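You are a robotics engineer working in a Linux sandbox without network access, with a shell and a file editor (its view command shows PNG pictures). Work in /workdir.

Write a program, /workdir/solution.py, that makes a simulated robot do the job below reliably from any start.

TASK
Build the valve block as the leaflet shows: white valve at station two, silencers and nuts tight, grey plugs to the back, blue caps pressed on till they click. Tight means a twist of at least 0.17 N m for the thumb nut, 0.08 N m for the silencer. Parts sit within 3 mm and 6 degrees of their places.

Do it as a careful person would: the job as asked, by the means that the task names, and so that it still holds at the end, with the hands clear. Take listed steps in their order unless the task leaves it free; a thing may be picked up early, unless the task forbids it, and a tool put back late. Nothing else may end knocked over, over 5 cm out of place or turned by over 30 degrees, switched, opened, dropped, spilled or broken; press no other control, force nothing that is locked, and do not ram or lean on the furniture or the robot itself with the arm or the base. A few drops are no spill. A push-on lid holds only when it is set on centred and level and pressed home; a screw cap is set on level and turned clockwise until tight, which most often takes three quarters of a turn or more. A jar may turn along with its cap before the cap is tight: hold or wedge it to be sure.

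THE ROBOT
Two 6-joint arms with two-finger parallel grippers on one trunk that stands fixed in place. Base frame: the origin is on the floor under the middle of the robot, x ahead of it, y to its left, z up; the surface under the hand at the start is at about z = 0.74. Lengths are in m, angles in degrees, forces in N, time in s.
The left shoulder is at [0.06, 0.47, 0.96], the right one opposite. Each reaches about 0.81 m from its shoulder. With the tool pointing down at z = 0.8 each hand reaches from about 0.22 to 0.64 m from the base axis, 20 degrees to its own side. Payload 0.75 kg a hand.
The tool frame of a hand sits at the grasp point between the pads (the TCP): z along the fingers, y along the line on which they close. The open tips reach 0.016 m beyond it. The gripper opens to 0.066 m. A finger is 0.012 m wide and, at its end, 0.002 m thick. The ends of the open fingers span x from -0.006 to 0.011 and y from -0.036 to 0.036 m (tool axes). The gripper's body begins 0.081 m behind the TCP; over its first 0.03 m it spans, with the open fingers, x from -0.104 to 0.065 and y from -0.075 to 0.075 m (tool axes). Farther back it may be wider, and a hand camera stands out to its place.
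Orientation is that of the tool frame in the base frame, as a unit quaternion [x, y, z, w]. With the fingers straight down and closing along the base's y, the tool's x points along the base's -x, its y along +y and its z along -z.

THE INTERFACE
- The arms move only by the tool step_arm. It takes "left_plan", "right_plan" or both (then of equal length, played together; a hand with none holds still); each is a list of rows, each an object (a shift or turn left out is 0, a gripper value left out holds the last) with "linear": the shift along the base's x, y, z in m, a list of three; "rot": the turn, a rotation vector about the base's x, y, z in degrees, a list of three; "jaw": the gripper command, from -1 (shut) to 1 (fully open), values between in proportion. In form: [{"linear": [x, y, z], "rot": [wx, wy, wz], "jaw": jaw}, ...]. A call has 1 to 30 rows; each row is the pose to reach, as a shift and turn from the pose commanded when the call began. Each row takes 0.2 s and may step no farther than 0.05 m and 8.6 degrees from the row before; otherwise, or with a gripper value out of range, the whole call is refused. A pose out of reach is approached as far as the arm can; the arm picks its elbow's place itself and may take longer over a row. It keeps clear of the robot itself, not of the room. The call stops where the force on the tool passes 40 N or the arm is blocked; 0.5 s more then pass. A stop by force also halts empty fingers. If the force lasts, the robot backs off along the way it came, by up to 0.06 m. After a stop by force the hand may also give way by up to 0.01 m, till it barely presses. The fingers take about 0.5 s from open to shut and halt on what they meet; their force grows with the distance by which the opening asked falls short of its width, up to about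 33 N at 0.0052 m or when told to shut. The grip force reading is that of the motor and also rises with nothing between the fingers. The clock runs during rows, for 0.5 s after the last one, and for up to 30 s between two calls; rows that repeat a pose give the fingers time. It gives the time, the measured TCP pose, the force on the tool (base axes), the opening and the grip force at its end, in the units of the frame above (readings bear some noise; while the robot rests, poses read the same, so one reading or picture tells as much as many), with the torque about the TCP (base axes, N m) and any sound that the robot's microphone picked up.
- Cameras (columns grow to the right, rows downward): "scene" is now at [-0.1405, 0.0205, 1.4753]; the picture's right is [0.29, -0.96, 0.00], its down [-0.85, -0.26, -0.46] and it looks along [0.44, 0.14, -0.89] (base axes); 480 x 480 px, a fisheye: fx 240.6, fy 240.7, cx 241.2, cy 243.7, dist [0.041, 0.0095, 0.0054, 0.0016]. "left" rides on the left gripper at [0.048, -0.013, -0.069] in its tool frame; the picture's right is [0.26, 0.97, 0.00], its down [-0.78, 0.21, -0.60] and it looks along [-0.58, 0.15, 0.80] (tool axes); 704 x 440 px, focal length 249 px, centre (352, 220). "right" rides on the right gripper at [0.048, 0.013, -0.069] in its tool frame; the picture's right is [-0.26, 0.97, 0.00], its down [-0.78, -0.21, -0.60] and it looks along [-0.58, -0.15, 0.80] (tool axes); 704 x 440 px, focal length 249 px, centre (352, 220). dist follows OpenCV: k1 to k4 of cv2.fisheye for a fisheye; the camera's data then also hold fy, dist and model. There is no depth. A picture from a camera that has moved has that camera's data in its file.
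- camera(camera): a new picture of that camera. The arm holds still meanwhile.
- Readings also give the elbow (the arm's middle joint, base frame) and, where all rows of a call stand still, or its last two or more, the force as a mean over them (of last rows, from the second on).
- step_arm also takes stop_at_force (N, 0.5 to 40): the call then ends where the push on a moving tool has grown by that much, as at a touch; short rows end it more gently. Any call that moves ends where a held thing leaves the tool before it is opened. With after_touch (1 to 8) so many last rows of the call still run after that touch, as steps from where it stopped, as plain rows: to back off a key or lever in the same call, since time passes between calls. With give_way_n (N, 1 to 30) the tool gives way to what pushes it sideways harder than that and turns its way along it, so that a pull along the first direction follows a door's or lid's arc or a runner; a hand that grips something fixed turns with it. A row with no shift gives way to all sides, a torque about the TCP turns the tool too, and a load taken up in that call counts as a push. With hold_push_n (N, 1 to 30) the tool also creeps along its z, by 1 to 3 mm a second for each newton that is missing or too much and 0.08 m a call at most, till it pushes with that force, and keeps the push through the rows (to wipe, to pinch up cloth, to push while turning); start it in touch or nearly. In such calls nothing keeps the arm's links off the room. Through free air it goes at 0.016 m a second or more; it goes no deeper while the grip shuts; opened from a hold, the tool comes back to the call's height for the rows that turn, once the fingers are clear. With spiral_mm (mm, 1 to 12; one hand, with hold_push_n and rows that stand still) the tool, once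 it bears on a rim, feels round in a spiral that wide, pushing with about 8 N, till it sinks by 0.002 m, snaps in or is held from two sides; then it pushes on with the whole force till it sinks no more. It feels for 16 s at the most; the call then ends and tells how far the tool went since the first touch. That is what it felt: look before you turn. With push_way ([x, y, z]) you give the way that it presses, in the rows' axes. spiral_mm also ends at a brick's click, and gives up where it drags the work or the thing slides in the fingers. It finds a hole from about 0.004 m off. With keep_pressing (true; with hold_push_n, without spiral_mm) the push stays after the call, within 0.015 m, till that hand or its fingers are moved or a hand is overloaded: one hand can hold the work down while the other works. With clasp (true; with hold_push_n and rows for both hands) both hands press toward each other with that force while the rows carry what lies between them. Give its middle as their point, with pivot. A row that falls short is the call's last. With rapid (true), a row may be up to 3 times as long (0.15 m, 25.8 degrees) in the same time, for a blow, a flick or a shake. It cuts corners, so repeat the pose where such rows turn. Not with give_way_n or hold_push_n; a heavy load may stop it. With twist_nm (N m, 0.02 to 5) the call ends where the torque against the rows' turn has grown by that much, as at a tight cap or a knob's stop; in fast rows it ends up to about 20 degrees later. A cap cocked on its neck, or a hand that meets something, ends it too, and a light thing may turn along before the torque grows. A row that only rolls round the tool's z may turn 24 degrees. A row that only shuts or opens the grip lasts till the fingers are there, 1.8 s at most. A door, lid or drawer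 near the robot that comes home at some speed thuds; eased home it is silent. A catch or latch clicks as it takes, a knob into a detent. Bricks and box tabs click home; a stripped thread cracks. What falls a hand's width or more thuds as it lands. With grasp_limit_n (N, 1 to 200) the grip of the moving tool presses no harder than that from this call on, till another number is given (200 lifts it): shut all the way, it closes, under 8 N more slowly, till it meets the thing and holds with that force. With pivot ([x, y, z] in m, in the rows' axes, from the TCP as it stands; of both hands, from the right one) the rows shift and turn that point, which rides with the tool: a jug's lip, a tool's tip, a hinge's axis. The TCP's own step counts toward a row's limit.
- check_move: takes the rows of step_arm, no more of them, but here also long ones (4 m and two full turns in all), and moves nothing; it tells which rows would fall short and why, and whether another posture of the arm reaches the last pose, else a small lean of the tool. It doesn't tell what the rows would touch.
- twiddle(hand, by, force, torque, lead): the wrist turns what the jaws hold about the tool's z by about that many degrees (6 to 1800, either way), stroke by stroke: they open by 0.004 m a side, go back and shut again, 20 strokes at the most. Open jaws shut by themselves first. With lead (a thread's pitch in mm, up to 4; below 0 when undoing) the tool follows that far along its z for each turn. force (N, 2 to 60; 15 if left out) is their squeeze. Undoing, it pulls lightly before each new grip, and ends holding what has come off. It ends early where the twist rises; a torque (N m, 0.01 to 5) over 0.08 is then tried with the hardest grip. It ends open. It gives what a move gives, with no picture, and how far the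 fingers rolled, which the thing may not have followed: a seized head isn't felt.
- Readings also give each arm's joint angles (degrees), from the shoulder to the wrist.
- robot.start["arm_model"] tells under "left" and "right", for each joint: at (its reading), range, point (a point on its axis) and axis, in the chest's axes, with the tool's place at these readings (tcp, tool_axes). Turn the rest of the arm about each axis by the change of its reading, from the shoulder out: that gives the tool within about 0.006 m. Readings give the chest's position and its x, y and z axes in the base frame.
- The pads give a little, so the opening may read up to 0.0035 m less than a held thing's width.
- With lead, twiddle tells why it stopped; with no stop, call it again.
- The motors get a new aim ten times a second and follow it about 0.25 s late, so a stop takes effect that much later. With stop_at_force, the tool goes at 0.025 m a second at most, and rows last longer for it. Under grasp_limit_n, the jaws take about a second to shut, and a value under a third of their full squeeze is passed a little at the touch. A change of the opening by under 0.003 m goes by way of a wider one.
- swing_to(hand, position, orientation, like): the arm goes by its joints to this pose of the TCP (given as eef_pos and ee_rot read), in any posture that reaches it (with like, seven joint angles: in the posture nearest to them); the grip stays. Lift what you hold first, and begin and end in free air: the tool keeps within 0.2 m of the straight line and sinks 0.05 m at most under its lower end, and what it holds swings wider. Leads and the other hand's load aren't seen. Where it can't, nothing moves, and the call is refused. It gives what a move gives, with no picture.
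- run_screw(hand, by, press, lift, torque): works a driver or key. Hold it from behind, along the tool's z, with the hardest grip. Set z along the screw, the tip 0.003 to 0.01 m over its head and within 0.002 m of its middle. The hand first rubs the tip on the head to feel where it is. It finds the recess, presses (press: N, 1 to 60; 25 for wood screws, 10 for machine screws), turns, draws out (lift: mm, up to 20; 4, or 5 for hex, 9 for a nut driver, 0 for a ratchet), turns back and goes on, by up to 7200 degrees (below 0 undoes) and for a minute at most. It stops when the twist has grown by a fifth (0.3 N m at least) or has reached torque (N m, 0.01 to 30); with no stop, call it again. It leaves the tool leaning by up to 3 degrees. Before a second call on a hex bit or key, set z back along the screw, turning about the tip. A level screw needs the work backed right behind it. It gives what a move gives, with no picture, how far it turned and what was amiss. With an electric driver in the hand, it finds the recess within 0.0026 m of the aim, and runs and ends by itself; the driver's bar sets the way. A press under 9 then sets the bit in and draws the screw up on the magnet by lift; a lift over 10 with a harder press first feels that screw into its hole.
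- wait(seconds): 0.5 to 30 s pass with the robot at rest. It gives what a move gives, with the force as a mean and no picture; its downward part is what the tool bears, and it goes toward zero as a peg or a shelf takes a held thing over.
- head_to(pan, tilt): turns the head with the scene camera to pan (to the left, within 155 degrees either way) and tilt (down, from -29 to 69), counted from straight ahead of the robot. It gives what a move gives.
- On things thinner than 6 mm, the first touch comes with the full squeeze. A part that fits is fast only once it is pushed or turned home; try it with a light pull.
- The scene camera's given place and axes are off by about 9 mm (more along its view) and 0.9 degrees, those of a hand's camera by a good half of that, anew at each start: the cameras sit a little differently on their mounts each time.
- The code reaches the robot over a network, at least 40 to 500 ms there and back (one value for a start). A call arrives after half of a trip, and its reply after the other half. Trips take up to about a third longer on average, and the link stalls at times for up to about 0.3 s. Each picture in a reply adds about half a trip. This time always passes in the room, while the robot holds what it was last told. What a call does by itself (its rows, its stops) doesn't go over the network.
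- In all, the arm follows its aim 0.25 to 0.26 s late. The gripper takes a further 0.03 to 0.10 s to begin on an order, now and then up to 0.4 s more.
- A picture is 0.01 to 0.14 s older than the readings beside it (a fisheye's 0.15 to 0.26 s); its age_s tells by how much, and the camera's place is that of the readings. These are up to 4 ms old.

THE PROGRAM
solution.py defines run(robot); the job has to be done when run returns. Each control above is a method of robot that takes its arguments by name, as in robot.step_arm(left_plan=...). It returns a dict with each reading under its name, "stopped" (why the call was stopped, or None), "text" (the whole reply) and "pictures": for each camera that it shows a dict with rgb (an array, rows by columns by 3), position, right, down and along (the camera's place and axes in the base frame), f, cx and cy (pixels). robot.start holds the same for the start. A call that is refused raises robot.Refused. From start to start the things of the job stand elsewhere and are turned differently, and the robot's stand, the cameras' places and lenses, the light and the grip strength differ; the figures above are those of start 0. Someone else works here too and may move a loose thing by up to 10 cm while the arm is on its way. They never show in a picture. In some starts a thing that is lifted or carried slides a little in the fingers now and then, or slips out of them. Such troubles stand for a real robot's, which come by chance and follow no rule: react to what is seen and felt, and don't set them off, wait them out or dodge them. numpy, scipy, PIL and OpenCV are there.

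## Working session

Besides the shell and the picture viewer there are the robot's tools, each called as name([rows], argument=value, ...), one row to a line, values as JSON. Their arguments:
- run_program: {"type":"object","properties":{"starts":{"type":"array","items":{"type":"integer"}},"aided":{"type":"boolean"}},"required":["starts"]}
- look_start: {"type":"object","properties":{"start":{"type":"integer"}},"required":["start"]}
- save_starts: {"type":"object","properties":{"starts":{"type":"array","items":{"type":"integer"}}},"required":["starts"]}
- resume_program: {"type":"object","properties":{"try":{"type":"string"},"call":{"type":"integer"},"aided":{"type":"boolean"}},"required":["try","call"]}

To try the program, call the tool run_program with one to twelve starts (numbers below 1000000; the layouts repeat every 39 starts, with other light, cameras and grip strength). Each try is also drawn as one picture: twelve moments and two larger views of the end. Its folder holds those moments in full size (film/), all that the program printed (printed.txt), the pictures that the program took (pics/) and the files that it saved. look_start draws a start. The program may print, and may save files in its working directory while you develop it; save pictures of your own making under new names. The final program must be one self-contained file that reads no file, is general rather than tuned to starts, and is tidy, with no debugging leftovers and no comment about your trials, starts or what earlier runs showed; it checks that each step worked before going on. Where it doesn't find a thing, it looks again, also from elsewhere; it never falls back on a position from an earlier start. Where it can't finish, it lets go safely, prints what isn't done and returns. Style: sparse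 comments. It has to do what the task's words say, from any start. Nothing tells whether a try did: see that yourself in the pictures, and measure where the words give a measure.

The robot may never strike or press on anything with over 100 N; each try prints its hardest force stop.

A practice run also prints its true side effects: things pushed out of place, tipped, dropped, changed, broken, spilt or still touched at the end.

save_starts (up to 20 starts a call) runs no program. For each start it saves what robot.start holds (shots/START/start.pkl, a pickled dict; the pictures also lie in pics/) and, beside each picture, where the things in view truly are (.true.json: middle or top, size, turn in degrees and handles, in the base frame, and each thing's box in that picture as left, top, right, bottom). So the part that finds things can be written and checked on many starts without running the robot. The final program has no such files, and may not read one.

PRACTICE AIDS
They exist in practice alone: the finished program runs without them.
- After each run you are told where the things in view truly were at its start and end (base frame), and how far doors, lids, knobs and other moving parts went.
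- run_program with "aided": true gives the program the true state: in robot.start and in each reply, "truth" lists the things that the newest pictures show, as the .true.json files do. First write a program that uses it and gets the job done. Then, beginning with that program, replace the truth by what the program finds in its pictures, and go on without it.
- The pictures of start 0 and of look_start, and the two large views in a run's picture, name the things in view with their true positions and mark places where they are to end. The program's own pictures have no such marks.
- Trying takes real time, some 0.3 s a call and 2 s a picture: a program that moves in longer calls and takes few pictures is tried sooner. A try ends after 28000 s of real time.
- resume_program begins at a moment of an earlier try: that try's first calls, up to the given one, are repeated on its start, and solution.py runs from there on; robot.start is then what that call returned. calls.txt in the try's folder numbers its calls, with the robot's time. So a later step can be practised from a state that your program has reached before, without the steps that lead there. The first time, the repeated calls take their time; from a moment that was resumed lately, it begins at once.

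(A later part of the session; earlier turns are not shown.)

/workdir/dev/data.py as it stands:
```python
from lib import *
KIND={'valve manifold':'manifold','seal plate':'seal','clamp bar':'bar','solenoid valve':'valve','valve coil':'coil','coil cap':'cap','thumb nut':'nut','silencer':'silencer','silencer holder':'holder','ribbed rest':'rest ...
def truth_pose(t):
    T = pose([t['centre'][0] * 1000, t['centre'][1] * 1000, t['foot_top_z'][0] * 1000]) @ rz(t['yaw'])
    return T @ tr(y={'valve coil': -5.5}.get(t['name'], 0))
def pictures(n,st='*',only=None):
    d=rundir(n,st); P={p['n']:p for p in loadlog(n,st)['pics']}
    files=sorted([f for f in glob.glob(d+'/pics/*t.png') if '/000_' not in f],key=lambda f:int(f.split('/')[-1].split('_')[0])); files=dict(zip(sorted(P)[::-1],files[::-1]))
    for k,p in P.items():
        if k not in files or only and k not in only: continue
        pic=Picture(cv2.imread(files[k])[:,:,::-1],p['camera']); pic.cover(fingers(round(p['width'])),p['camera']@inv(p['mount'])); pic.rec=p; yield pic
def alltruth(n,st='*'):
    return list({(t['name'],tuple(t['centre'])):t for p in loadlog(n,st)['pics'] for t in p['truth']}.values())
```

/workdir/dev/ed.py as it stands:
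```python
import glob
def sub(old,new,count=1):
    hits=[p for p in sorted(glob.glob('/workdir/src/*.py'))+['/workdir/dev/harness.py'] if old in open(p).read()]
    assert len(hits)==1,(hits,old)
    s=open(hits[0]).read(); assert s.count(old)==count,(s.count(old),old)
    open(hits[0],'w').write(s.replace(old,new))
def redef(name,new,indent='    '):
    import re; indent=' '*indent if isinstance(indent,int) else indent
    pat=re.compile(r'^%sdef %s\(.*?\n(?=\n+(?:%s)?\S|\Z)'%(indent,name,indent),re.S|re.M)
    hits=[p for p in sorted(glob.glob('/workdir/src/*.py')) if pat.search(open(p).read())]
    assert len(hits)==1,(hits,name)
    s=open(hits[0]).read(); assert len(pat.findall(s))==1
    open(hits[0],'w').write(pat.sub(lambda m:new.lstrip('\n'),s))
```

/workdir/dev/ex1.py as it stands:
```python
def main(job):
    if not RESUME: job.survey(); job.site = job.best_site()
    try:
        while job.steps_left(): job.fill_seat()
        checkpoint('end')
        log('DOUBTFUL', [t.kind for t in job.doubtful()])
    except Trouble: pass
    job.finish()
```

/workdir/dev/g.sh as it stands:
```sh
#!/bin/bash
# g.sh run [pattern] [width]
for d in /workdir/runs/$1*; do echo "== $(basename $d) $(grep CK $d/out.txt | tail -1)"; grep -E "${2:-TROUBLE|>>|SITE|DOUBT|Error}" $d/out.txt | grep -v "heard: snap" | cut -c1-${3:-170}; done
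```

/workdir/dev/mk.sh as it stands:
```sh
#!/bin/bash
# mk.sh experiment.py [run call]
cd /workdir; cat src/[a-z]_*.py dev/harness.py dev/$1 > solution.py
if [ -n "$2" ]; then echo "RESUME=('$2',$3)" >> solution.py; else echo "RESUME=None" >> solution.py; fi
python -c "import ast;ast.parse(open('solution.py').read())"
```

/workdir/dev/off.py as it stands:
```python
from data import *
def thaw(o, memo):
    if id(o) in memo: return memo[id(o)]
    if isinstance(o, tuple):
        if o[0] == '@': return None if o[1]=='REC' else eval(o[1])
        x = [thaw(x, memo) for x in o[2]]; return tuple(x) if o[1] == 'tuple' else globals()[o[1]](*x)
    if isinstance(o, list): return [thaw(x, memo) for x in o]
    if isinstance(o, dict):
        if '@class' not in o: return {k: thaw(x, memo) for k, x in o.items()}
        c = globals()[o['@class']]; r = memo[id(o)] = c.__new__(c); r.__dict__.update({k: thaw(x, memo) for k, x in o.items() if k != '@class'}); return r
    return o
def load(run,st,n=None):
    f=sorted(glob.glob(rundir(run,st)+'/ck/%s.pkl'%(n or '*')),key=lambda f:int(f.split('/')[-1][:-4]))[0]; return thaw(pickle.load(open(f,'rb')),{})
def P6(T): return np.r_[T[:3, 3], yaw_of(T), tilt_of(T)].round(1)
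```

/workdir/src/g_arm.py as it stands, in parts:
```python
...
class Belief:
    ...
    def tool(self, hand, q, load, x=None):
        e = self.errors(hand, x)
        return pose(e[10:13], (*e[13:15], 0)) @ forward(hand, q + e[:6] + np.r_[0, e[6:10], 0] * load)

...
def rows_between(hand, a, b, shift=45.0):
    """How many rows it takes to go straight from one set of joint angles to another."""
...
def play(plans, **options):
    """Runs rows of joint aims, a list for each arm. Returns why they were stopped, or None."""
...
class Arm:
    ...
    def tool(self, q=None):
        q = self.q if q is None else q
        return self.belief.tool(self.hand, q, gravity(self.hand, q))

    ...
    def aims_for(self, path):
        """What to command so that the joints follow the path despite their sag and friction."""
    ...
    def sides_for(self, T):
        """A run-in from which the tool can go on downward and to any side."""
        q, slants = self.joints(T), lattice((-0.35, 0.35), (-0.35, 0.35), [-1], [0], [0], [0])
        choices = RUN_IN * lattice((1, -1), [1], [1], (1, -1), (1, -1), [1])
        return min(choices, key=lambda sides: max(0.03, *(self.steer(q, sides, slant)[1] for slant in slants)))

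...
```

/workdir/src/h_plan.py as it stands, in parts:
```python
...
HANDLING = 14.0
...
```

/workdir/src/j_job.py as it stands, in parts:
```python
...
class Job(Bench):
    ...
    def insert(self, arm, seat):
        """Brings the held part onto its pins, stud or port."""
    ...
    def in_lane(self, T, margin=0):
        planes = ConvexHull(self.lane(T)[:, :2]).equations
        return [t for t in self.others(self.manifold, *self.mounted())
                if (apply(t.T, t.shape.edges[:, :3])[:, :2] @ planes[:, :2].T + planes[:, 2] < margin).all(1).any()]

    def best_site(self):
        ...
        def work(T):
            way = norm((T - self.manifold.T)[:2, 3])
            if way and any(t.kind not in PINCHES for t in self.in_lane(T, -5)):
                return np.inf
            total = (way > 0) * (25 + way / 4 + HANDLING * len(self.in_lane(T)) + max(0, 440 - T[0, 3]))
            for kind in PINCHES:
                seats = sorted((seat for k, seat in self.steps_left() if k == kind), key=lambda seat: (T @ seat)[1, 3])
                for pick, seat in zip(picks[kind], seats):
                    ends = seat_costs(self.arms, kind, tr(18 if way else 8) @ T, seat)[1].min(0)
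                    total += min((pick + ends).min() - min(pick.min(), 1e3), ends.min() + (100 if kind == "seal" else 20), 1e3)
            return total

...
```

View /workdir/runs/042_start56/film.png

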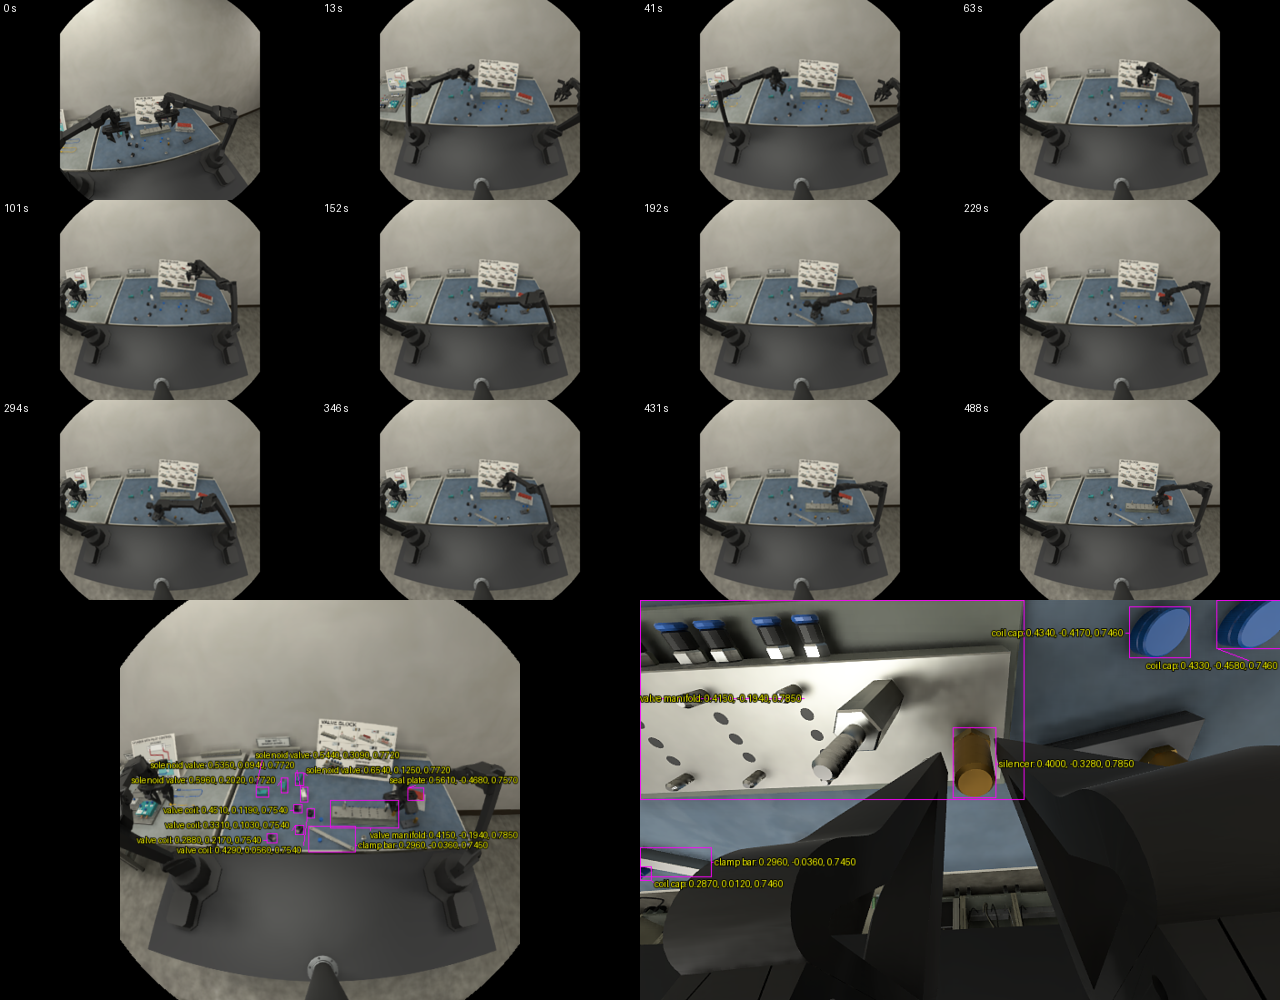

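```bash
cd /workdir/dev; cat > /tmp/e.py <<'E'
import sys; sys.path.insert(0,'/workdir/dev')
from ed import *
sub("""            total = (way > 0) * (25 + way / 4 + HANDLING * len(self.in_lane(T)) + max(0, 440 - T[0, 3]))
""","""            clearing = sum(HANDLING * (3 if t.kind in ("seal", "bar") else 1) for t in self.in_lane(T))
            total = (way > 0) * (25 + way / 4 + clearing + max(0, 440 - T[0, 3]))
""")
redef('command','''
    def command(self, aims):
        rows = [self.aim]
        for aim in aims:
            rows += list(np.linspace(rows[-1], aim, rows_between(self.hand, rows[-1], aim) + 1)[1:])
        return play({self: rows[1:]})
''')
redef('move','''
    def move(self, path):
        return self.command(self.aims_for(path))
''')
E
python /tmp/e.py; (timeout 550 python plansim.py "[22,26,17]" 0 > /tmp/p1.txt 2>&1 &) ; timeout 550 python plansim.py "[28,36,37]" 0; sleep 5; cat /tmp/p1.txt
cat > /tmp/t.py <<'E'
import sys,time; sys.path.insert(0,'/workdir/dev')
from off import *
job=load('042','22'); a=job.arms[1]
for q in ([-10,20,151,123,34,15],[-31,26,136,-101,32,-28],[42,49,88,68,57,-123],[-51,64,49,42,44,108],[46,60,39,-1,82,-159],[10,28,115,-5,35,12],[12,26,122,-34,29,99],[0,0,140,0,20,0],[0,30,30,0,110,0],[0,10,120,10,9,0]):
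    t=time.time(); print(q,a.sides_for(a.tool(np.array(q,float))),round(time.time()-t,3))
E
timeout 100 python /tmp/t.py
```

```text
28 [481, 37, -88] 37s coi:l38>37 sil sea=r22o val=l22 bar:r0>0 coi=l22 coi cap=l23
36 [502, -66, -83] 47s cap nut DRAG52 sil sea=r0 whi=l38 val val coi=l22 coi coi
37 [554, -96, -105] 56s cap cap cap coi coi nut DRAG135 sil sea=r0 whi=l22 val val nut coi coi cap cap
22 [472, -188, -87] 42s sil:r39>52 sil:r47>45 sea=r0 val whi:r45>45 val val coi coi=r22
26 [466, -134, -84] 55s nut DRAG52 sil:r47>45 sea=r0 val whi val val nut coi coi coi=r22 coi
[-10, 20, 151, 123, 34, 15] [ 0.6  2.   1.4  1.2 -3.   1.5] 0.022
[-31, 26, 136, -101, 32, -28] [ 0.6  2.   1.4 -1.2  3.   1.5] 0.023
[42, 49, 88, 68, 57, -123] [ 0.6  2.   1.4 -1.2 -3.   1.5] 0.02
[-51, 64, 49, 42, 44, 108] [ 0.6  2.   1.4 -1.2 -3.   1.5] 0.021
[46, 60, 39, -1, 82, -159] [ 0.6  2.   1.4 -1.2 -3.   1.5] 0.02
[10, 28, 115, -5, 35, 12] [ 0.6  2.   1.4 -1.2 -3.   1.5] 0.02
[12, 26, 122, -34, 29, 99] [ 0.6  2.   1.4 -1.2 -3.   1.5] 0.02
[0, 0, 140, 0, 20, 0] [ 0.6  2.   1.4 -1.2 -3.   1.5] 0.022
[0, 30, 30, 0, 110, 0] [ 0.6  2.   1.4 -1.2 -3.   1.5] 0.023
[0, 10, 120, 10, 9, 0] [ 0.6  2.   1.4 -1.2 -3.   1.5] 0.019
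```

```bash
cd /workdir/dev; sleep 20; cat /tmp/p1.txt | tail -1; ./mk.sh ex1.py
```

```text
17 [566, -146, 91] 52s sil cap cap cap cap nut DRAG150 sea=r0 val whi val val:l30>30 coi coi coi
```

run_program(starts=[22,26,36,37,28,66,53,55,56,58,47,59], aided=true)

```text
start 22: the program ran to its end; ended at 1818 s after 1045 calls; force stops 0; side effects: none; picture: runs/043_start22/film.png
truly, at the start (base frame, m): valve manifold middle [0.468, -0.187, 0.785], turned -87.0 degrees; seal plate middle [0.568, -0.473, 0.757], turned -75.0 degrees; clamp bar middle [0.5, -0.491, 0.76], turned -75.0 degrees; solenoid valve middle [0.537, 0.089, 0.772], turned -159.0 degrees; valve coil middle [0.366, 0.239, 0.754], turned 121.0 degrees; solenoid valve middle [0.615, -0.011, 0.772], turned -50.0 degrees; valve coil middle [0.334, 0.03, 0.754], turned -104.0 degrees; solenoid valve middle [0.571, 0.187, 0.772], turned -162.0 degrees; valve coil middle [0.629, -0.158, 0.754], turned -174.0 degrees; solenoid valve middle [0.609, 0.113, 0.772], turned 58.0 degrees; valve coil middle [0.3, 0.088, 0.754], turned -28.0 degrees; coil cap middle [0.309, -0.11, 0.746], turned 46.0 degrees; coil cap middle [0.374, -0.074, 0.746], turned 73.0 degrees; coil cap middle [0.348, -0.176, 0.746], turned 89.0 degrees; coil cap middle [0.293, -0.25, 0.746], turned -57.0 degrees; thumb nut middle [0.359, -0.294, 0.747], turned 42.0 degrees
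truly, at the end (base frame, m): valve manifold middle [0.454, -0.19, 0.785], turned -89.0 degrees; seal plate middle [0.454, -0.19, 0.772], turned 91.0 degrees; clamp bar middle [0.438, -0.191, 0.813], turned -89.0 degrees; solenoid valve middle [0.454, -0.21, 0.806], turned -89.0 degrees; valve coil middle [0.471, -0.21, 0.818], turned -88.0 degrees; solenoid valve middle [0.454, -0.17, 0.806], turned -89.0 degrees; valve coil middle [0.47, -0.13, 0.818], turned -89.0 degrees; solenoid valve middle [0.452, -0.13, 0.806], turned -89.0 degrees; valve coil middle [0.473, -0.25, 0.818], turned -89.0 degrees; solenoid valve middle [0.455, -0.25, 0.806], turned -89.0 degrees; valve coil middle [0.472, -0.169, 0.818], turned -89.0 degrees; coil cap middle [0.464, -0.13, 0.838], turned 17.0 degrees; coil cap middle [0.467, -0.25, 0.838], turned 104.0 degrees; coil cap middle [0.466, -0.21, 0.838], turned 30.0 degrees; coil cap middle [0.466, -0.169, 0.838], turned -86.0 degrees; thumb nut middle [0.436, -0.092, 0.825], turned -164.0 degrees

start 26: the program ran to its end; ended at 1891 s after 1108 calls; force stops 0; side effects: none; picture: runs/043_start26/film.png
truly, at the start (base frame, m): valve manifold middle [0.468, -0.136, 0.785], turned -85.0 degrees; seal plate middle [0.561, -0.456, 0.757], turned -85.0 degrees; clamp bar middle [0.492, -0.462, 0.76], turned -85.0 degrees; solenoid valve middle [0.634, 0.134, 0.772], turned -146.0 degrees; valve coil middle [0.437, 0.079, 0.754], turned -138.0 degrees; solenoid valve middle [0.529, 0.091, 0.772], turned -65.0 degrees; valve coil middle [0.28, 0.138, 0.754], turned 175.0 degrees; solenoid valve middle [0.443, 0.17, 0.772], turned 26.0 degrees; valve coil middle [0.362, 0.329, 0.754], turned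 127.0 degrees; solenoid valve middle [0.58, 0.338, 0.772], turned 170.0 degrees; valve coil middle [0.358, 0.139, 0.754], turned 113.0 degrees; coil cap middle [0.301, -0.078, 0.746], turned -105.0 degrees; coil cap middle [0.273, -0.027, 0.746], turned 18.0 degrees; coil cap middle [0.32, -0.277, 0.746], turned 88.0 degrees; thumb nut middle [0.347, -0.204, 0.747], turned 8.0 degrees; silencer middle [0.347, -0.344, 0.748], turned -144.0 degrees
truly, at the end (base frame, m): valve manifold middle [0.39, -0.155, 0.785], turned -88.0 degrees; seal plate middle [0.39, -0.155, 0.772], turned 92.0 degrees; clamp bar middle [0.374, -0.155, 0.813], turned 92.0 degrees; solenoid valve middle [0.392, -0.214, 0.806], turned -88.0 degrees; valve coil middle [0.409, -0.213, 0.818], turned -87.0 degrees; solenoid valve middle [0.389, -0.135, 0.806], turned -88.0 degrees; valve coil middle [0.406, -0.134, 0.818], turned -86.0 degrees; solenoid valve middle [0.391, -0.174, 0.806], turned -88.0 degrees; valve coil middle [0.405, -0.094, 0.818], turned -87.0 degrees; solenoid valve middle [0.388, -0.094, 0.806], turned -88.0 degrees; valve coil middle [0.408, -0.173, 0.818], turned -87.0 degrees; coil cap middle [0.403, -0.174, 0.838], turned 72.0 degrees; coil cap middle [0.404, -0.214, 0.838], turned 120.0 degrees; thumb nut middle [0.37, -0.057, 0.825], turned 170.0 degrees; silencer middle [0.403, -0.288, 0.782], turned -104.0 degrees; silencer middle [0.392, -0.02, 0.782], turned 100.0 degrees

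start 36: the program ran to its end; ended at 1789 s after 1049 calls; force stops 0; side effects: none; picture: runs/043_start36/film.png
truly, at the start (base frame, m): valve manifold middle [0.493, -0.069, 0.785], turned -84.0 degrees; seal plate middle [0.534, -0.368, 0.757], turned -86.0 degrees; clamp bar middle [0.464, -0.374, 0.76], turned -86.0 degrees; solenoid valve middle [0.635, 0.21, 0.772], turned -149.0 degrees; valve coil middle [0.333, 0.275, 0.754], turned -118.0 degrees; solenoid valve middle [0.608, 0.029, 0.772], turned -47.0 degrees; valve coil middle [0.279, 0.033, 0.754], turned 149.0 degrees; solenoid valve middle [0.564, 0.226, 0.772], turned -106.0 degrees; valve coil middle [0.481, 0.168, 0.754], turned -60.0 degrees; solenoid valve middle [0.346, 0.149, 0.772], turned 175.0 degrees; valve coil middle [0.536, 0.366, 0.754], turned -132.0 degrees; coil cap middle [0.352, 0.026, 0.746], turned 88.0 degrees; coil cap middle [0.31, -0.097, 0.746], turned -31.0 degrees; coil cap middle [0.274, -0.142, 0.746], turned -165.0 degrees; coil cap middle [0.4, -0.039, 0.746], turned 79.0 degrees; thumb nut middle [0.319, -0.163, 0.747], turned 159.0 degrees
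truly, at the end (base frame, m): valve manifold middle [0.426, -0.053, 0.785], turned -87.0 degrees; seal plate middle [0.426, -0.053, 0.772], turned -87.0 degrees; clamp bar middle [0.41, -0.054, 0.813], turned -87.0 degrees; solenoid valve middle [0.43, -0.113, 0.806], turned -87.0 degrees; valve coil middle [0.445, -0.072, 0.818], turned -86.0 degrees; solenoid valve middle [0.425, -0.033, 0.806], turned -87.0 degrees; valve coil middle [0.443, -0.032, 0.818], turned -86.0 degrees; solenoid valve middle [0.422, 0.006, 0.806], turned -87.0 degrees; valve coil middle [0.44, 0.007, 0.818], turned -86.0 degrees; solenoid valve middle [0.427, -0.073, 0.806], turned -87.0 degrees; valve coil middle [0.447, -0.111, 0.818], turned -86.0 degrees; coil cap middle [0.439, -0.072, 0.838], turned -57.0 degrees; coil cap middle [0.437, -0.032, 0.838], turned -161.0 degrees; coil cap middle [0.434, 0.007, 0.838], turned 23.0 degrees; thumb nut middle [0.404, 0.044, 0.825], turned -87.0 degrees; silencer middle [0.426, 0.081, 0.782], turned 12.0 degrees
Trouble: the nut isn't where it was.

start 37: the program ran to its end; ended at 2246 s after 1297 calls; force stops 0; side effects: none; picture: runs/043_start37/film.png
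truly, at the start (base frame, m): valve manifold middle [0.557, -0.098, 0.785], turned -105.0 degrees; seal plate middle [0.602, -0.411, 0.757], turned -79.0 degrees; clamp bar middle [0.533, -0.424, 0.76], turned -79.0 degrees; solenoid valve middle [0.502, 0.219, 0.772], turned 43.0 degrees; valve coil middle [0.617, 0.194, 0.754], turned -87.0 degrees; solenoid valve middle [0.546, 0.145, 0.772], turned -96.0 degrees; valve coil middle [0.417, -0.134, 0.754], turned 4.0 degrees; solenoid valve middle [0.526, 0.284, 0.772], turned 104.0 degrees; valve coil middle [0.444, 0.295, 0.754], turned 90.0 degrees; solenoid valve middle [0.503, 0.408, 0.772], turned 63.0 degrees; valve coil middle [0.5, 0.099, 0.754], turned -90.0 degrees; coil cap middle [0.345, 0.081, 0.746], turned 167.0 degrees; coil cap middle [0.398, 0.007, 0.746], turned -144.0 degrees; coil cap middle [0.436, 0.001, 0.746], turned 85.0 degrees; coil cap middle [0.331, -0.105, 0.746], turned 167.0 degrees; thumb nut middle [0.38, -0.237, 0.747], turned 54.0 degrees
truly, at the end (base frame, m): valve manifold middle [0.41, -0.059, 0.785], turned -87.0 degrees; seal plate middle [0.411, -0.059, 0.772], turned -86.0 degrees; clamp bar middle [0.394, -0.06, 0.813], turned 93.0 degrees; solenoid valve middle [0.407, 0.001, 0.806], turned -87.0 degrees; valve coil middle [0.431, -0.118, 0.818], turned -87.0 degrees; solenoid valve middle [0.41, -0.039, 0.806], turned -86.0 degrees; valve coil middle [0.427, -0.038, 0.818], turned -87.0 degrees; solenoid valve middle [0.412, -0.079, 0.806], turned -87.0 degrees; valve coil middle [0.43, -0.078, 0.818], turned -87.0 degrees; solenoid valve middle [0.414, -0.119, 0.806], turned -86.0 degrees; valve coil middle [0.425, 0.002, 0.818], turned -86.0 degrees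; coil cap middle [0.424, -0.079, 0.838], turned -130.0 degrees; coil cap middle [0.419, 0.001, 0.838], turned 89.0 degrees; coil cap middle [0.422, -0.038, 0.838], turned -130.0 degrees; thumb nut middle [0.389, 0.038, 0.825], turned 115.0 degrees; silencer middle [0.411, 0.075, 0.782], turned 79.0 degrees
Trouble: the arm was stopped on its way.
Trouble: the coil wasn't lifted.
Trouble: the manifold isn't where it was.
Trouble: the cap isn't where it was.

start 28: the program ran to its end; ended at 2259 s after 1044 calls; force stops 0; side effects: none; picture: runs/043_start28/film.png
truly, at the start (base frame, m): valve manifold middle [0.48, 0.032, 0.785], turned -89.0 degrees; seal plate middle [0.567, -0.306, 0.757], turned -107.0 degrees; clamp bar middle [0.5, -0.285, 0.76], turned -107.0 degrees; solenoid valve middle [0.395, 0.315, 0.772], turned -168.0 degrees; valve coil middle [0.569, 0.028, 0.754], turned -1.0 degrees; solenoid valve middle [0.567, 0.219, 0.772], turned -94.0 degrees; valve coil middle [0.537, 0.271, 0.754], turned 8.0 degrees; solenoid valve middle [0.651, 0.342, 0.772], turned -114.0 degrees; valve coil middle [0.454, 0.253, 0.754], turned 90.0 degrees; solenoid valve middle [0.605, 0.516, 0.772], turned 102.0 degrees; valve coil middle [0.562, 0.368, 0.754], turned -22.0 degrees; coil cap middle [0.374, 0.167, 0.746], turned -91.0 degrees; coil cap middle [0.376, 0.04, 0.746], turned -96.0 degrees; coil cap middle [0.376, 0.093, 0.746], turned 21.0 degrees; thumb nut middle [0.342, -0.052, 0.747], turned -115.0 degrees; silencer middle [0.348, -0.323, 0.759], turned -64.0 degrees
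truly, at the end (base frame, m): valve manifold middle [0.416, 0.044, 0.785], turned -91.0 degrees; seal plate middle [0.416, 0.044, 0.772], turned -91.0 degrees; clamp bar middle [0.5, -0.285, 0.76], turned -107.0 degrees; solenoid valve middle [0.417, 0.104, 0.806], turned -91.0 degrees; valve coil middle [0.569, 0.028, 0.754], turned -1.0 degrees; solenoid valve middle [0.416, 0.064, 0.806], turned -91.0 degrees; valve coil middle [0.537, 0.271, 0.754], turned 8.0 degrees; solenoid valve middle [0.416, -0.037, 0.807], turned -93.0 degrees; valve coil middle [0.454, 0.253, 0.754], turned 90.0 degrees; solenoid valve middle [0.416, 0.024, 0.806], turned -92.0 degrees; valve coil middle [0.562, 0.368, 0.754], turned -22.0 degrees
Trouble: the valve doesn't sit right.
Trouble: the valve isn't where it was.
Trouble: a valve wasn't found.
Trouble: a valve wasn't found.
Trouble: a valve wasn't found.
Trouble: a valve wasn't found.
Trouble: a valve wasn't found.
Trouble: a valve wasn't found.
Trouble: a valve wasn't found.

start 66: the program ran to its end; ended at 1750 s after 1048 calls; force stops 0; side effects: none; picture: runs/043_start66/film.png
truly, at the start (base frame, m): valve manifold middle [0.488, 0.022, 0.785], turned -90.0 degrees; seal plate middle [0.584, -0.298, 0.757], turned -73.0 degrees; clamp bar middle [0.517, -0.319, 0.76], turned -73.0 degrees; solenoid valve middle [0.525, 0.351, 0.772], turned -5.0 degrees; valve coil middle [0.404, 0.119, 0.754], turned 155.0 degrees; solenoid valve middle [0.456, 0.231, 0.772], turned 8.0 degrees; valve coil middle [0.591, 0.014, 0.754], turned 97.0 degrees; solenoid valve middle [0.669, 0.308, 0.772], turned -50.0 degrees; valve coil middle [0.556, 0.231, 0.754], turned 104.0 degrees; solenoid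 valve middle [0.396, 0.43, 0.772], turned -142.0 degrees; valve coil middle [0.376, 0.216, 0.754], turned 5.0 degrees; coil cap middle [0.396, 0.282, 0.746], turned 60.0 degrees; coil cap middle [0.345, 0.039, 0.746], turned -39.0 degrees; coil cap middle [0.371, -0.011, 0.746], turned 177.0 degrees; coil cap middle [0.306, -0.03, 0.746], turned 84.0 degrees; thumb nut middle [0.307, -0.089, 0.747], turned 66.0 degrees
truly, at the end (base frame, m): valve manifold middle [0.421, 0.013, 0.785], turned -92.0 degrees; seal plate middle [0.421, 0.013, 0.772], turned -92.0 degrees; clamp bar middle [0.405, 0.014, 0.813], turned -92.0 degrees; solenoid valve middle [0.42, -0.007, 0.806], turned -92.0 degrees; valve coil middle [0.44, 0.072, 0.818], turned -92.0 degrees; solenoid valve middle [0.421, 0.033, 0.806], turned -92.0 degrees; valve coil middle [0.437, -0.047, 0.818], turned -91.0 degrees; solenoid valve middle [0.419, -0.047, 0.806], turned -92.0 degrees; valve coil middle [0.438, -0.007, 0.818], turned -93.0 degrees; solenoid valve middle [0.423, 0.073, 0.806], turned -92.0 degrees; valve coil middle [0.439, 0.032, 0.818], turned -92.0 degrees; coil cap middle [0.435, 0.072, 0.838], turned 30.0 degrees; coil cap middle [0.431, -0.047, 0.838], turned 21.0 degrees; coil cap middle [0.433, 0.032, 0.838], turned 176.0 degrees; coil cap middle [0.432, -0.007, 0.838], turned 83.0 degrees; silencer middle [0.425, -0.121, 0.782], turned -130.0 degrees

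start 53: the program ran to its end; ended at 2641 s after 1266 calls; force stops 0; side effects: none; picture: runs/043_start53/film.png
truly, at the start (base frame, m): valve manifold middle [0.584, 0.024, 0.785], turned -93.0 degrees; seal plate middle [0.627, -0.302, 0.757], turned -78.0 degrees; clamp bar middle [0.559, -0.317, 0.76], turned -78.0 degrees; solenoid valve middle [0.466, 0.308, 0.772], turned 93.0 degrees; valve coil middle [0.454, 0.403, 0.754], turned 137.0 degrees; solenoid valve middle [0.57, 0.261, 0.772], turned 40.0 degrees; valve coil middle [0.341, 0.035, 0.754], turned 56.0 degrees; solenoid valve middle [0.676, 0.279, 0.772], turned 41.0 degrees; valve coil middle [0.488, 0.259, 0.754], turned 63.0 degrees; solenoid valve middle [0.577, 0.355, 0.772], turned 36.0 degrees; valve coil middle [0.435, 0.19, 0.754], turned 144.0 degrees; coil cap middle [0.357, 0.082, 0.746], turned -92.0 degrees; coil cap middle [0.47, 0.132, 0.746], turned -112.0 degrees; coil cap middle [0.477, 0.034, 0.746], turned 40.0 degrees; coil cap middle [0.425, 0.028, 0.746], turned -69.0 degrees; thumb nut middle [0.46, -0.143, 0.747], turned 62.0 degrees
truly, at the end (base frame, m): valve manifold middle [0.419, 0.012, 0.785], turned -90.0 degrees; seal plate middle [0.418, 0.012, 0.772], turned -90.0 degrees; clamp bar middle [0.559, -0.317, 0.76], turned -78.0 degrees; solenoid valve middle [0.466, 0.308, 0.772], turned 93.0 degrees; valve coil middle [0.454, 0.403, 0.754], turned 137.0 degrees; solenoid valve middle [0.57, 0.261, 0.772], turned 40.0 degrees; valve coil middle [0.639, 0.226, 0.754], turned -91.0 degrees; solenoid valve middle [0.676, 0.279, 0.772], turned 41.0 degrees; valve coil middle [0.488, 0.259, 0.754], turned 63.0 degrees; solenoid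 valve middle [0.577, 0.355, 0.772], turned 36.0 degrees; valve coil middle [0.685, 0.128, 0.754], turned -120.0 degrees; thumb nut middle [0.453, -0.202, 0.747], turned -178.0 degrees
Trouble: there is no way to handle a part.
Trouble: the manifold isn't where it was.
Trouble: the manifold isn't where it was.
Trouble: the manifold isn't where it was.
Trouble: the manifold isn't where it was.
Trouble: the arm was stopped on its way.
Trouble: the arm was stopped on its way.
Trouble: a seal wasn't found.
Trouble: a seal wasn't found.
Trouble: a seal wasn't found.
Trouble: a seal wasn't found.
Trouble: a seal wasn't found.
Trouble: a seal wasn't found.
Trouble: a seal wasn't found.
Trouble: a seal wasn't found.

start 55: the program ran to its end; ended at 2304 s after 1232 calls; force stops 0; side effects: none; picture: runs/043_start55/film.png
truly, at the start (base frame, m): valve manifold middle [0.485, -0.13, 0.785], turned -90.0 degrees; seal plate middle [0.557, -0.417, 0.757], turned -84.0 degrees; clamp bar middle [0.487, -0.425, 0.76], turned -84.0 degrees; solenoid valve middle [0.665, 0.025, 0.772], turned 81.0 degrees; valve coil middle [0.58, -0.066, 0.754], turned -102.0 degrees; solenoid valve middle [0.427, 0.07, 0.772], turned 98.0 degrees; valve coil middle [0.418, 0.187, 0.754], turned 67.0 degrees; solenoid valve middle [0.643, 0.147, 0.772], turned -120.0 degrees; valve coil middle [0.304, 0.205, 0.754], turned 13.0 degrees; solenoid valve middle [0.434, 0.335, 0.772], turned -74.0 degrees; valve coil middle [0.598, 0.08, 0.754], turned -91.0 degrees; coil cap middle [0.368, -0.037, 0.746], turned -92.0 degrees; coil cap middle [0.346, -0.147, 0.746], turned 169.0 degrees; coil cap middle [0.306, -0.071, 0.746], turned 2.0 degrees; coil cap middle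 [0.361, -0.099, 0.746], turned 138.0 degrees; thumb nut middle [0.377, -0.195, 0.747], turned 28.0 degrees
truly, at the end (base frame, m): valve manifold middle [0.387, -0.119, 0.785], turned -92.0 degrees; seal plate middle [0.387, -0.119, 0.772], turned -92.0 degrees; clamp bar middle [0.371, -0.118, 0.813], turned -92.0 degrees; solenoid valve middle [0.385, -0.179, 0.806], turned -92.0 degrees; valve coil middle [0.404, -0.141, 0.818], turned -93.0 degrees; solenoid valve middle [0.388, -0.099, 0.806], turned -92.0 degrees; valve coil middle [0.407, -0.059, 0.818], turned -92.0 degrees; solenoid valve middle [0.39, -0.059, 0.806], turned -92.0 degrees; valve coil middle [0.406, -0.1, 0.818], turned -93.0 degrees; solenoid valve middle [0.386, -0.14, 0.806], turned -92.0 degrees; valve coil middle [0.402, -0.18, 0.818], turned -92.0 degrees; coil cap middle [0.398, -0.14, 0.838], turned -154.0 degrees; coil cap middle [0.402, -0.059, 0.838], turned 167.0 degrees; coil cap middle [0.4, -0.099, 0.838], turned 167.0 degrees; silencer middle [0.389, -0.253, 0.782], turned 60.0 degrees; thumb nut middle [0.375, -0.021, 0.825], turned -79.0 degrees
Trouble: the arm was stopped on its way.

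start 56: the program ran to its end; ended at 2320 s after 1396 calls; force stops 0; side effects: none; picture: runs/043_start56/film.png
truly, at the start (base frame, m): valve manifold middle [0.571, -0.144, 0.785], turned 91.0 degrees; seal plate middle [0.561, -0.468, 0.757], turned -113.0 degrees; clamp bar middle [0.496, -0.441, 0.76], turned -113.0 degrees; solenoid valve middle [0.654, 0.125, 0.772], turned 73.0 degrees; valve coil middle [0.331, 0.103, 0.754], turned 63.0 degrees; solenoid valve middle [0.535, 0.094, 0.772], turned -74.0 degrees; valve coil middle [0.451, 0.119, 0.754], turned 170.0 degrees; solenoid valve middle [0.596, 0.202, 0.772], turned -89.0 degrees; valve coil middle [0.288, 0.217, 0.754], turned 142.0 degrees; solenoid valve middle [0.544, 0.309, 0.772], turned 0.0 degrees; valve coil middle [0.429, 0.056, 0.754], turned -109.0 degrees; coil cap middle [0.394, 0.006, 0.746], turned 138.0 degrees; coil cap middle [0.473, -0.024, 0.746], turned 77.0 degrees; coil cap middle [0.463, -0.188, 0.746], turned -14.0 degrees; coil cap middle [0.427, -0.165, 0.746], turned -178.0 degrees; thumb nut middle [0.296, -0.178, 0.747], turned 121.0 degrees
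truly, at the end (base frame, m): valve manifold middle [0.408, -0.153, 0.785], turned 87.0 degrees; seal plate middle [0.408, -0.153, 0.772], turned -94.0 degrees; clamp bar middle [0.424, -0.154, 0.813], turned -93.0 degrees; solenoid valve middle [0.411, -0.093, 0.806], turned 87.0 degrees; valve coil middle [0.387, -0.212, 0.818], turned 88.0 degrees; solenoid valve middle [0.407, -0.173, 0.806], turned 86.0 degrees; valve coil middle [0.391, -0.132, 0.818], turned 87.0 degrees; solenoid valve middle [0.409, -0.133, 0.806], turned 86.0 degrees; valve coil middle [0.394, -0.092, 0.818], turned 87.0 degrees; solenoid valve middle [0.405, -0.213, 0.806], turned 86.0 degrees; valve coil middle [0.39, -0.172, 0.818], turned 84.0 degrees; coil cap middle [0.397, -0.133, 0.838], turned 137.0 degrees; coil cap middle [0.395, -0.172, 0.838], turned 12.0 degrees; coil cap middle [0.393, -0.212, 0.838], turned 179.0 degrees; silencer middle [0.392, -0.287, 0.782], turned 27.0 degrees; thumb nut middle [0.43, -0.056, 0.825], turned -5.0 degrees
Trouble: the cap doesn't sit right.
Trouble: the cap doesn't sit right.

start 58: the program ran to its end; ended at 1646 s after 1042 calls; force stops 0; side effects: none; picture: runs/043_start58/film.png
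truly, at the start (base frame, m): valve manifold middle [0.435, 0.07, 0.785], turned -90.0 degrees; seal plate middle [0.497, -0.264, 0.757], turned -74.0 degrees; clamp bar middle [0.429, -0.283, 0.76], turned -74.0 degrees; solenoid valve middle [0.412, 0.287, 0.772], turned -132.0 degrees; valve coil middle [0.531, 0.068, 0.754], turned -89.0 degrees; solenoid valve middle [0.556, 0.246, 0.772], turned -64.0 degrees; valve coil middle [0.336, 0.308, 0.754], turned -66.0 degrees; solenoid valve middle [0.284, 0.249, 0.772], turned 176.0 degrees; valve coil middle [0.649, 0.279, 0.754], turned -135.0 degrees; solenoid valve middle [0.426, 0.356, 0.772], turned -106.0 degrees; valve coil middle [0.568, 0.397, 0.754], turned -12.0 degrees; coil cap middle [0.33, 0.143, 0.746], turned -120.0 degrees; coil cap middle [0.338, 0.087, 0.746], turned -78.0 degrees; coil cap middle [0.333, 0.027, 0.746], turned 37.0 degrees; coil cap middle [0.27, 0.094, 0.746], turned -54.0 degrees; thumb nut middle [0.246, -0.032, 0.747], turned -81.0 degrees
truly, at the end (base frame, m): valve manifold middle [0.42, 0.06, 0.785], turned -91.0 degrees; seal plate middle [0.42, 0.06, 0.772], turned 89.0 degrees; clamp bar middle [0.404, 0.06, 0.813], turned 89.0 degrees; solenoid valve middle [0.418, 0.0, 0.806], turned -91.0 degrees; valve coil middle [0.437, 0.039, 0.818], turned -91.0 degrees; solenoid valve middle [0.42, 0.08, 0.806], turned -91.0 degrees; valve coil middle [0.439, 0.119, 0.818], turned -92.0 degrees; solenoid valve middle [0.419, 0.04, 0.806], turned -91.0 degrees; valve coil middle [0.436, -0.001, 0.818], turned -91.0 degrees; solenoid valve middle [0.421, 0.12, 0.806], turned -91.0 degrees; valve coil middle [0.438, 0.079, 0.818], turned -92.0 degrees; coil cap middle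 [0.431, 0.039, 0.838], turned 143.0 degrees; coil cap middle [0.43, -0.001, 0.838], turned -110.0 degrees; coil cap middle [0.432, 0.079, 0.838], turned 5.0 degrees; coil cap middle [0.433, 0.12, 0.838], turned -25.0 degrees; thumb nut middle [0.406, 0.158, 0.825], turned -15.0 degrees
Trouble: the valve wasn't lifted.

start 47: the program ran to its end; ended at 962 s after 349 calls; force stops 0; side effects: none; picture: runs/043_start47/film.png
truly, at the start (base frame, m): valve manifold middle [0.412, -0.043, 0.785], turned -92.0 degrees; seal plate middle [0.529, -0.37, 0.757], turned -86.0 degrees; clamp bar middle [0.46, -0.375, 0.76], turned -86.0 degrees; solenoid valve middle [0.498, 0.251, 0.772], turned 105.0 degrees; valve coil middle [0.485, 0.175, 0.754], turned -140.0 degrees; solenoid valve middle [0.526, 0.091, 0.772], turned 73.0 degrees; valve coil middle [0.414, 0.352, 0.754], turned 113.0 degrees; solenoid valve middle [0.351, 0.255, 0.772], turned 174.0 degrees; valve coil middle [0.278, 0.354, 0.754], turned 50.0 degrees; solenoid valve middle [0.595, 0.364, 0.772], turned 6.0 degrees; valve coil middle [0.662, 0.242, 0.754], turned -177.0 degrees; coil cap middle [0.293, 0.127, 0.746], turned -172.0 degrees; coil cap middle [0.247, -0.035, 0.746], turned 103.0 degrees; coil cap middle [0.27, -0.072, 0.746], turned 100.0 degrees; coil cap middle [0.306, -0.042, 0.746], turned 92.0 degrees; thumb nut middle [0.299, -0.131, 0.747], turned -33.0 degrees
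truly, at the end (base frame, m): valve manifold middle [0.399, -0.042, 0.785], turned -91.0 degrees; seal plate middle [0.413, -0.058, 0.782], turned -91.0 degrees; clamp bar middle [0.46, -0.375, 0.76], turned -86.0 degrees; solenoid valve middle [0.498, 0.251, 0.772], turned 105.0 degrees; valve coil middle [0.485, 0.175, 0.754], turned -140.0 degrees; solenoid valve middle [0.526, 0.091, 0.772], turned 73.0 degrees; valve coil middle [0.414, 0.352, 0.754], turned 113.0 degrees; solenoid valve middle [0.351, 0.255, 0.772], turned 174.0 degrees; valve coil middle [0.278, 0.354, 0.754], turned 50.0 degrees; solenoid valve middle [0.595, 0.364, 0.772], turned 6.0 degrees; valve coil middle [0.662, 0.242, 0.754], turned -177.0 degrees; coil cap middle [0.293, 0.127, 0.746], turned -172.0 degrees; coil cap middle [0.306, -0.042, 0.746], turned 92.0 degrees; thumb nut middle [0.299, -0.131, 0.747], turned -33.0 degrees; silencer middle [0.41, 0.092, 0.782], turned -77.0 degrees; thumb nut middle [0.239, -0.167, 0.747], turned 129.0 degrees
Trouble: the arm was stopped on its way.
Trouble: there is no way to handle a part.
Trouble: there is no way to handle a part.
Trouble: there is no way to handle a part.
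Trouble: there is no way to handle a part.
Trouble: there is no way to handle a part.
Trouble: there is no way to handle a part.
Trouble: there is no way to handle a part.
Trouble: there is no way to handle a part.

start 59: the program ran to its end; ended at 3307 s after 1683 calls; force stops 0; side effects: none; picture: runs/043_start59/film.png
truly, at the start (base frame, m): valve manifold middle [0.5, -0.092, 0.785], turned -87.0 degrees; seal plate middle [0.549, -0.375, 0.757], turned -78.0 degrees; clamp bar middle [0.48, -0.389, 0.76], turned -78.0 degrees; solenoid valve middle [0.519, 0.193, 0.772], turned -3.0 degrees; valve coil middle [0.597, -0.065, 0.754], turned -121.0 degrees; solenoid valve middle [0.639, 0.122, 0.772], turned -160.0 degrees; valve coil middle [0.304, 0.12, 0.754], turned -119.0 degrees; solenoid valve middle [0.444, 0.259, 0.772], turned 87.0 degrees; valve coil middle [0.527, 0.124, 0.754], turned 171.0 degrees; solenoid valve middle [0.499, 0.367, 0.772], turned 97.0 degrees; valve coil middle [0.387, 0.167, 0.754], turned 83.0 degrees; coil cap middle [0.367, 0.01, 0.746], turned 173.0 degrees; coil cap middle [0.308, -0.097, 0.746], turned 125.0 degrees; coil cap middle [0.356, -0.028, 0.746], turned 135.0 degrees; coil cap middle [0.407, -0.152, 0.746], turned -16.0 degrees; thumb nut middle [0.301, -0.156, 0.747], turned 139.0 degrees
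truly, at the end (base frame, m): valve manifold middle [0.404, -0.072, 0.785], turned -90.0 degrees; seal plate middle [0.405, -0.072, 0.772], turned -90.0 degrees; clamp bar middle [0.388, -0.072, 0.813], turned -90.0 degrees; solenoid valve middle [0.405, -0.132, 0.806], turned -90.0 degrees; valve coil middle [0.422, -0.132, 0.818], turned -90.0 degrees; solenoid valve middle [0.404, -0.052, 0.806], turned -90.0 degrees; valve coil middle [0.422, -0.051, 0.818], turned -90.0 degrees; solenoid valve middle [0.405, -0.012, 0.806], turned -90.0 degrees; valve coil middle [0.422, -0.092, 0.818], turned -90.0 degrees; solenoid valve middle [0.404, -0.092, 0.806], turned -90.0 degrees; valve coil middle [0.422, -0.012, 0.818], turned -90.0 degrees; coil cap middle [0.417, -0.012, 0.838], turned 172.0 degrees; coil cap middle [0.417, -0.132, 0.838], turned 95.0 degrees; coil cap middle [0.416, -0.092, 0.838], turned 105.0 degrees; coil cap middle [0.416, -0.052, 0.838], turned -69.0 degrees; thumb nut middle [0.388, 0.026, 0.825], turned -106.0 degrees
```

```bash
cd /workdir/dev; ./g.sh 043 'TROUBLE|>>|DOUBT|Error|TIGHT F|bad hold|found' 150 | uniq -f1 | grep -v "wasn't found"; python st.py 043
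```

```text
== 043_start22 #1034 CK end 1781 cpu 234 mb 256
#1041 DOUBTFUL []
== 043_start26 #1097 CK end 1855 cpu 242 mb 258
#1104 DOUBTFUL []
== 043_start28 #466 CK  842 cpu 177 mb 244
#495 TROUBLE the valve doesn't sit right
#502 TROUBLE the valve isn't where it was
#1041 TROUBLE too many attempts have failed
== 043_start36 #1040 CK end 1756 cpu 231 mb 255
#631 TROUBLE the nut isn't where it was
#637   found nut 0.62 [ 298. -207.  740.   -0.    0.]
#1046 DOUBTFUL []
== 043_start37 #1287 CK end 2212 cpu 289 mb 261
#448    >> step_arm ['stopped in row 24 (right hand): the held thing left the tool']
#448 TROUBLE the arm was stopped on its way
#454   found seal 0.95 [ 495. -122.  745.   83.    6.]
#1019    >> step_arm ['stopped in row 5 (left hand): the held thing left the tool']
#1019 TROUBLE the coil wasn't lifted
#1030   found coil 0.65 [600. 205. 739. -85.   0.]
#1057 TROUBLE the manifold isn't where it was
#1183 TROUBLE the cap isn't where it was
#1190   found cap 0.79 [295. 218. 740.  -0.   0.]
#1294 DOUBTFUL []
== 043_start47 #252 CK  460 cpu 104 mb 252
#264    >> step_arm ['stopped in row 19 (right hand): the held thing left the tool']
#264 TROUBLE the arm was stopped on its way
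#276   found seal 0.52 [428. -52. 772.  90.   2.]
#276 TROUBLE there is no way to handle a part
#286   found seal 0.55 [428. -52. 772.  90.   3.]
#286 TROUBLE there is no way to handle a part
#296   found seal 0.54 [428. -52. 772.  90.   3.]
#296 TROUBLE there is no way to handle a part
#306   found seal 0.56 [428. -52. 772.  90.   3.]
#306 TROUBLE there is no way to handle a part
#316   found seal 0.55 [428. -52. 772.  90.   3.]
#316 TROUBLE there is no way to handle a part
#326   found seal 0.53 [428. -52. 772.  90.   3.]
#326 TROUBLE there is no way to handle a part
#336   found seal 0.54 [428. -52. 772.  90.   3.]
#336 TROUBLE there is no way to handle a part
#346   found seal 0.54 [428. -52. 772.  90.   3.]
#346 TROUBLE there is no way to handle a part
#346 TROUBLE too many attempts have failed
== 043_start53 #647 CK  1188 cpu 183 mb 250
#208 TROUBLE there is no way to handle a part
#345 TROUBLE the manifold isn't where it was
#458    >> step_arm ['stopped in row 6 (left hand): the arm was blocked (hand on something outside)']
#458 TROUBLE the arm was stopped on its way
#467   found silencer 0.73 [415. 160. 769.  -0.   0.]
#660    >> step_arm ['stopped in row 26 (right hand): the held thing left the tool']
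#660 TROUBLE the arm was stopped on its way
#1263 TROUBLE too many attempts have failed
== 043_start55 #1221 CK end 2268 cpu 344 mb 245
#408    >> step_arm ['stopped in row 24 (left hand): the held thing left the tool']
#408 TROUBLE the arm was stopped on its way
#419   found valve 0.59 [ 539. -180.  750.   13.   90.]
#1228 DOUBTFUL []
== 043_start56 #1385 CK end 2283 cpu 296 mb 266
#870    >> step_arm ['stopped in row 3 (right hand): the held thing left the tool']
#1228 TROUBLE the cap doesn't sit right
#1241    >> step_arm ['heard: pop']
#1293 TROUBLE the cap doesn't sit right
#1311    >> step_arm ['heard: pop']
#1392 DOUBTFUL []
== 043_start58 #1034 CK end 1625 cpu 245 mb 241
#424 TROUBLE the valve wasn't lifted
#432   found valve 0.65 [ 416.  286.  740. -130.    0.]
#765   bad hold -5 0.0
#1038 DOUBTFUL []
== 043_start59 #1672 CK end 3267 cpu 352 mb 269
#1679 DOUBTFUL []
== 043_start66 #1038 CK end 1716 cpu 254 mb 259
#1044 DOUBTFUL []
silencer attempts [(0, 5), (1, 21), (2, 1), (4, 1)] err mean [-0.2 -0.3 -0.3] sd [0.6 0.9 0.8] ['56#305']
seal attempts [(0, 3), (1, 9), (2, 1)] err mean [-0.4  0.2  0.3] sd [0.7 0.6 0.6] []
valve attempts [(0, 4), (1, 32), (2, 6), (4, 1), (5, 1)] err mean [-0.   0.1  0.3] sd [0.5 0.8 1.1] ['55#419', '59#456']
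bar attempts [(1, 8), (2, 1)] err mean [-0.2 -0.   0.9] sd [0.7 0.4 0.4] []
nut attempts [(0, 2), (1, 17), (2, 1)] err mean [0.1 0.  0.7] sd [0.4 0.9 0.4] []
coil attempts [(0, 2), (1, 33), (2, 3)] err mean [ 0.1 -0.  -0.4] sd [0.5 1.  1.1] []
cap attempts [(0, 1), (1, 37), (2, 1)] err mean [0.  0.1 0.1] sd [0.5 0.6 0.5] []
```

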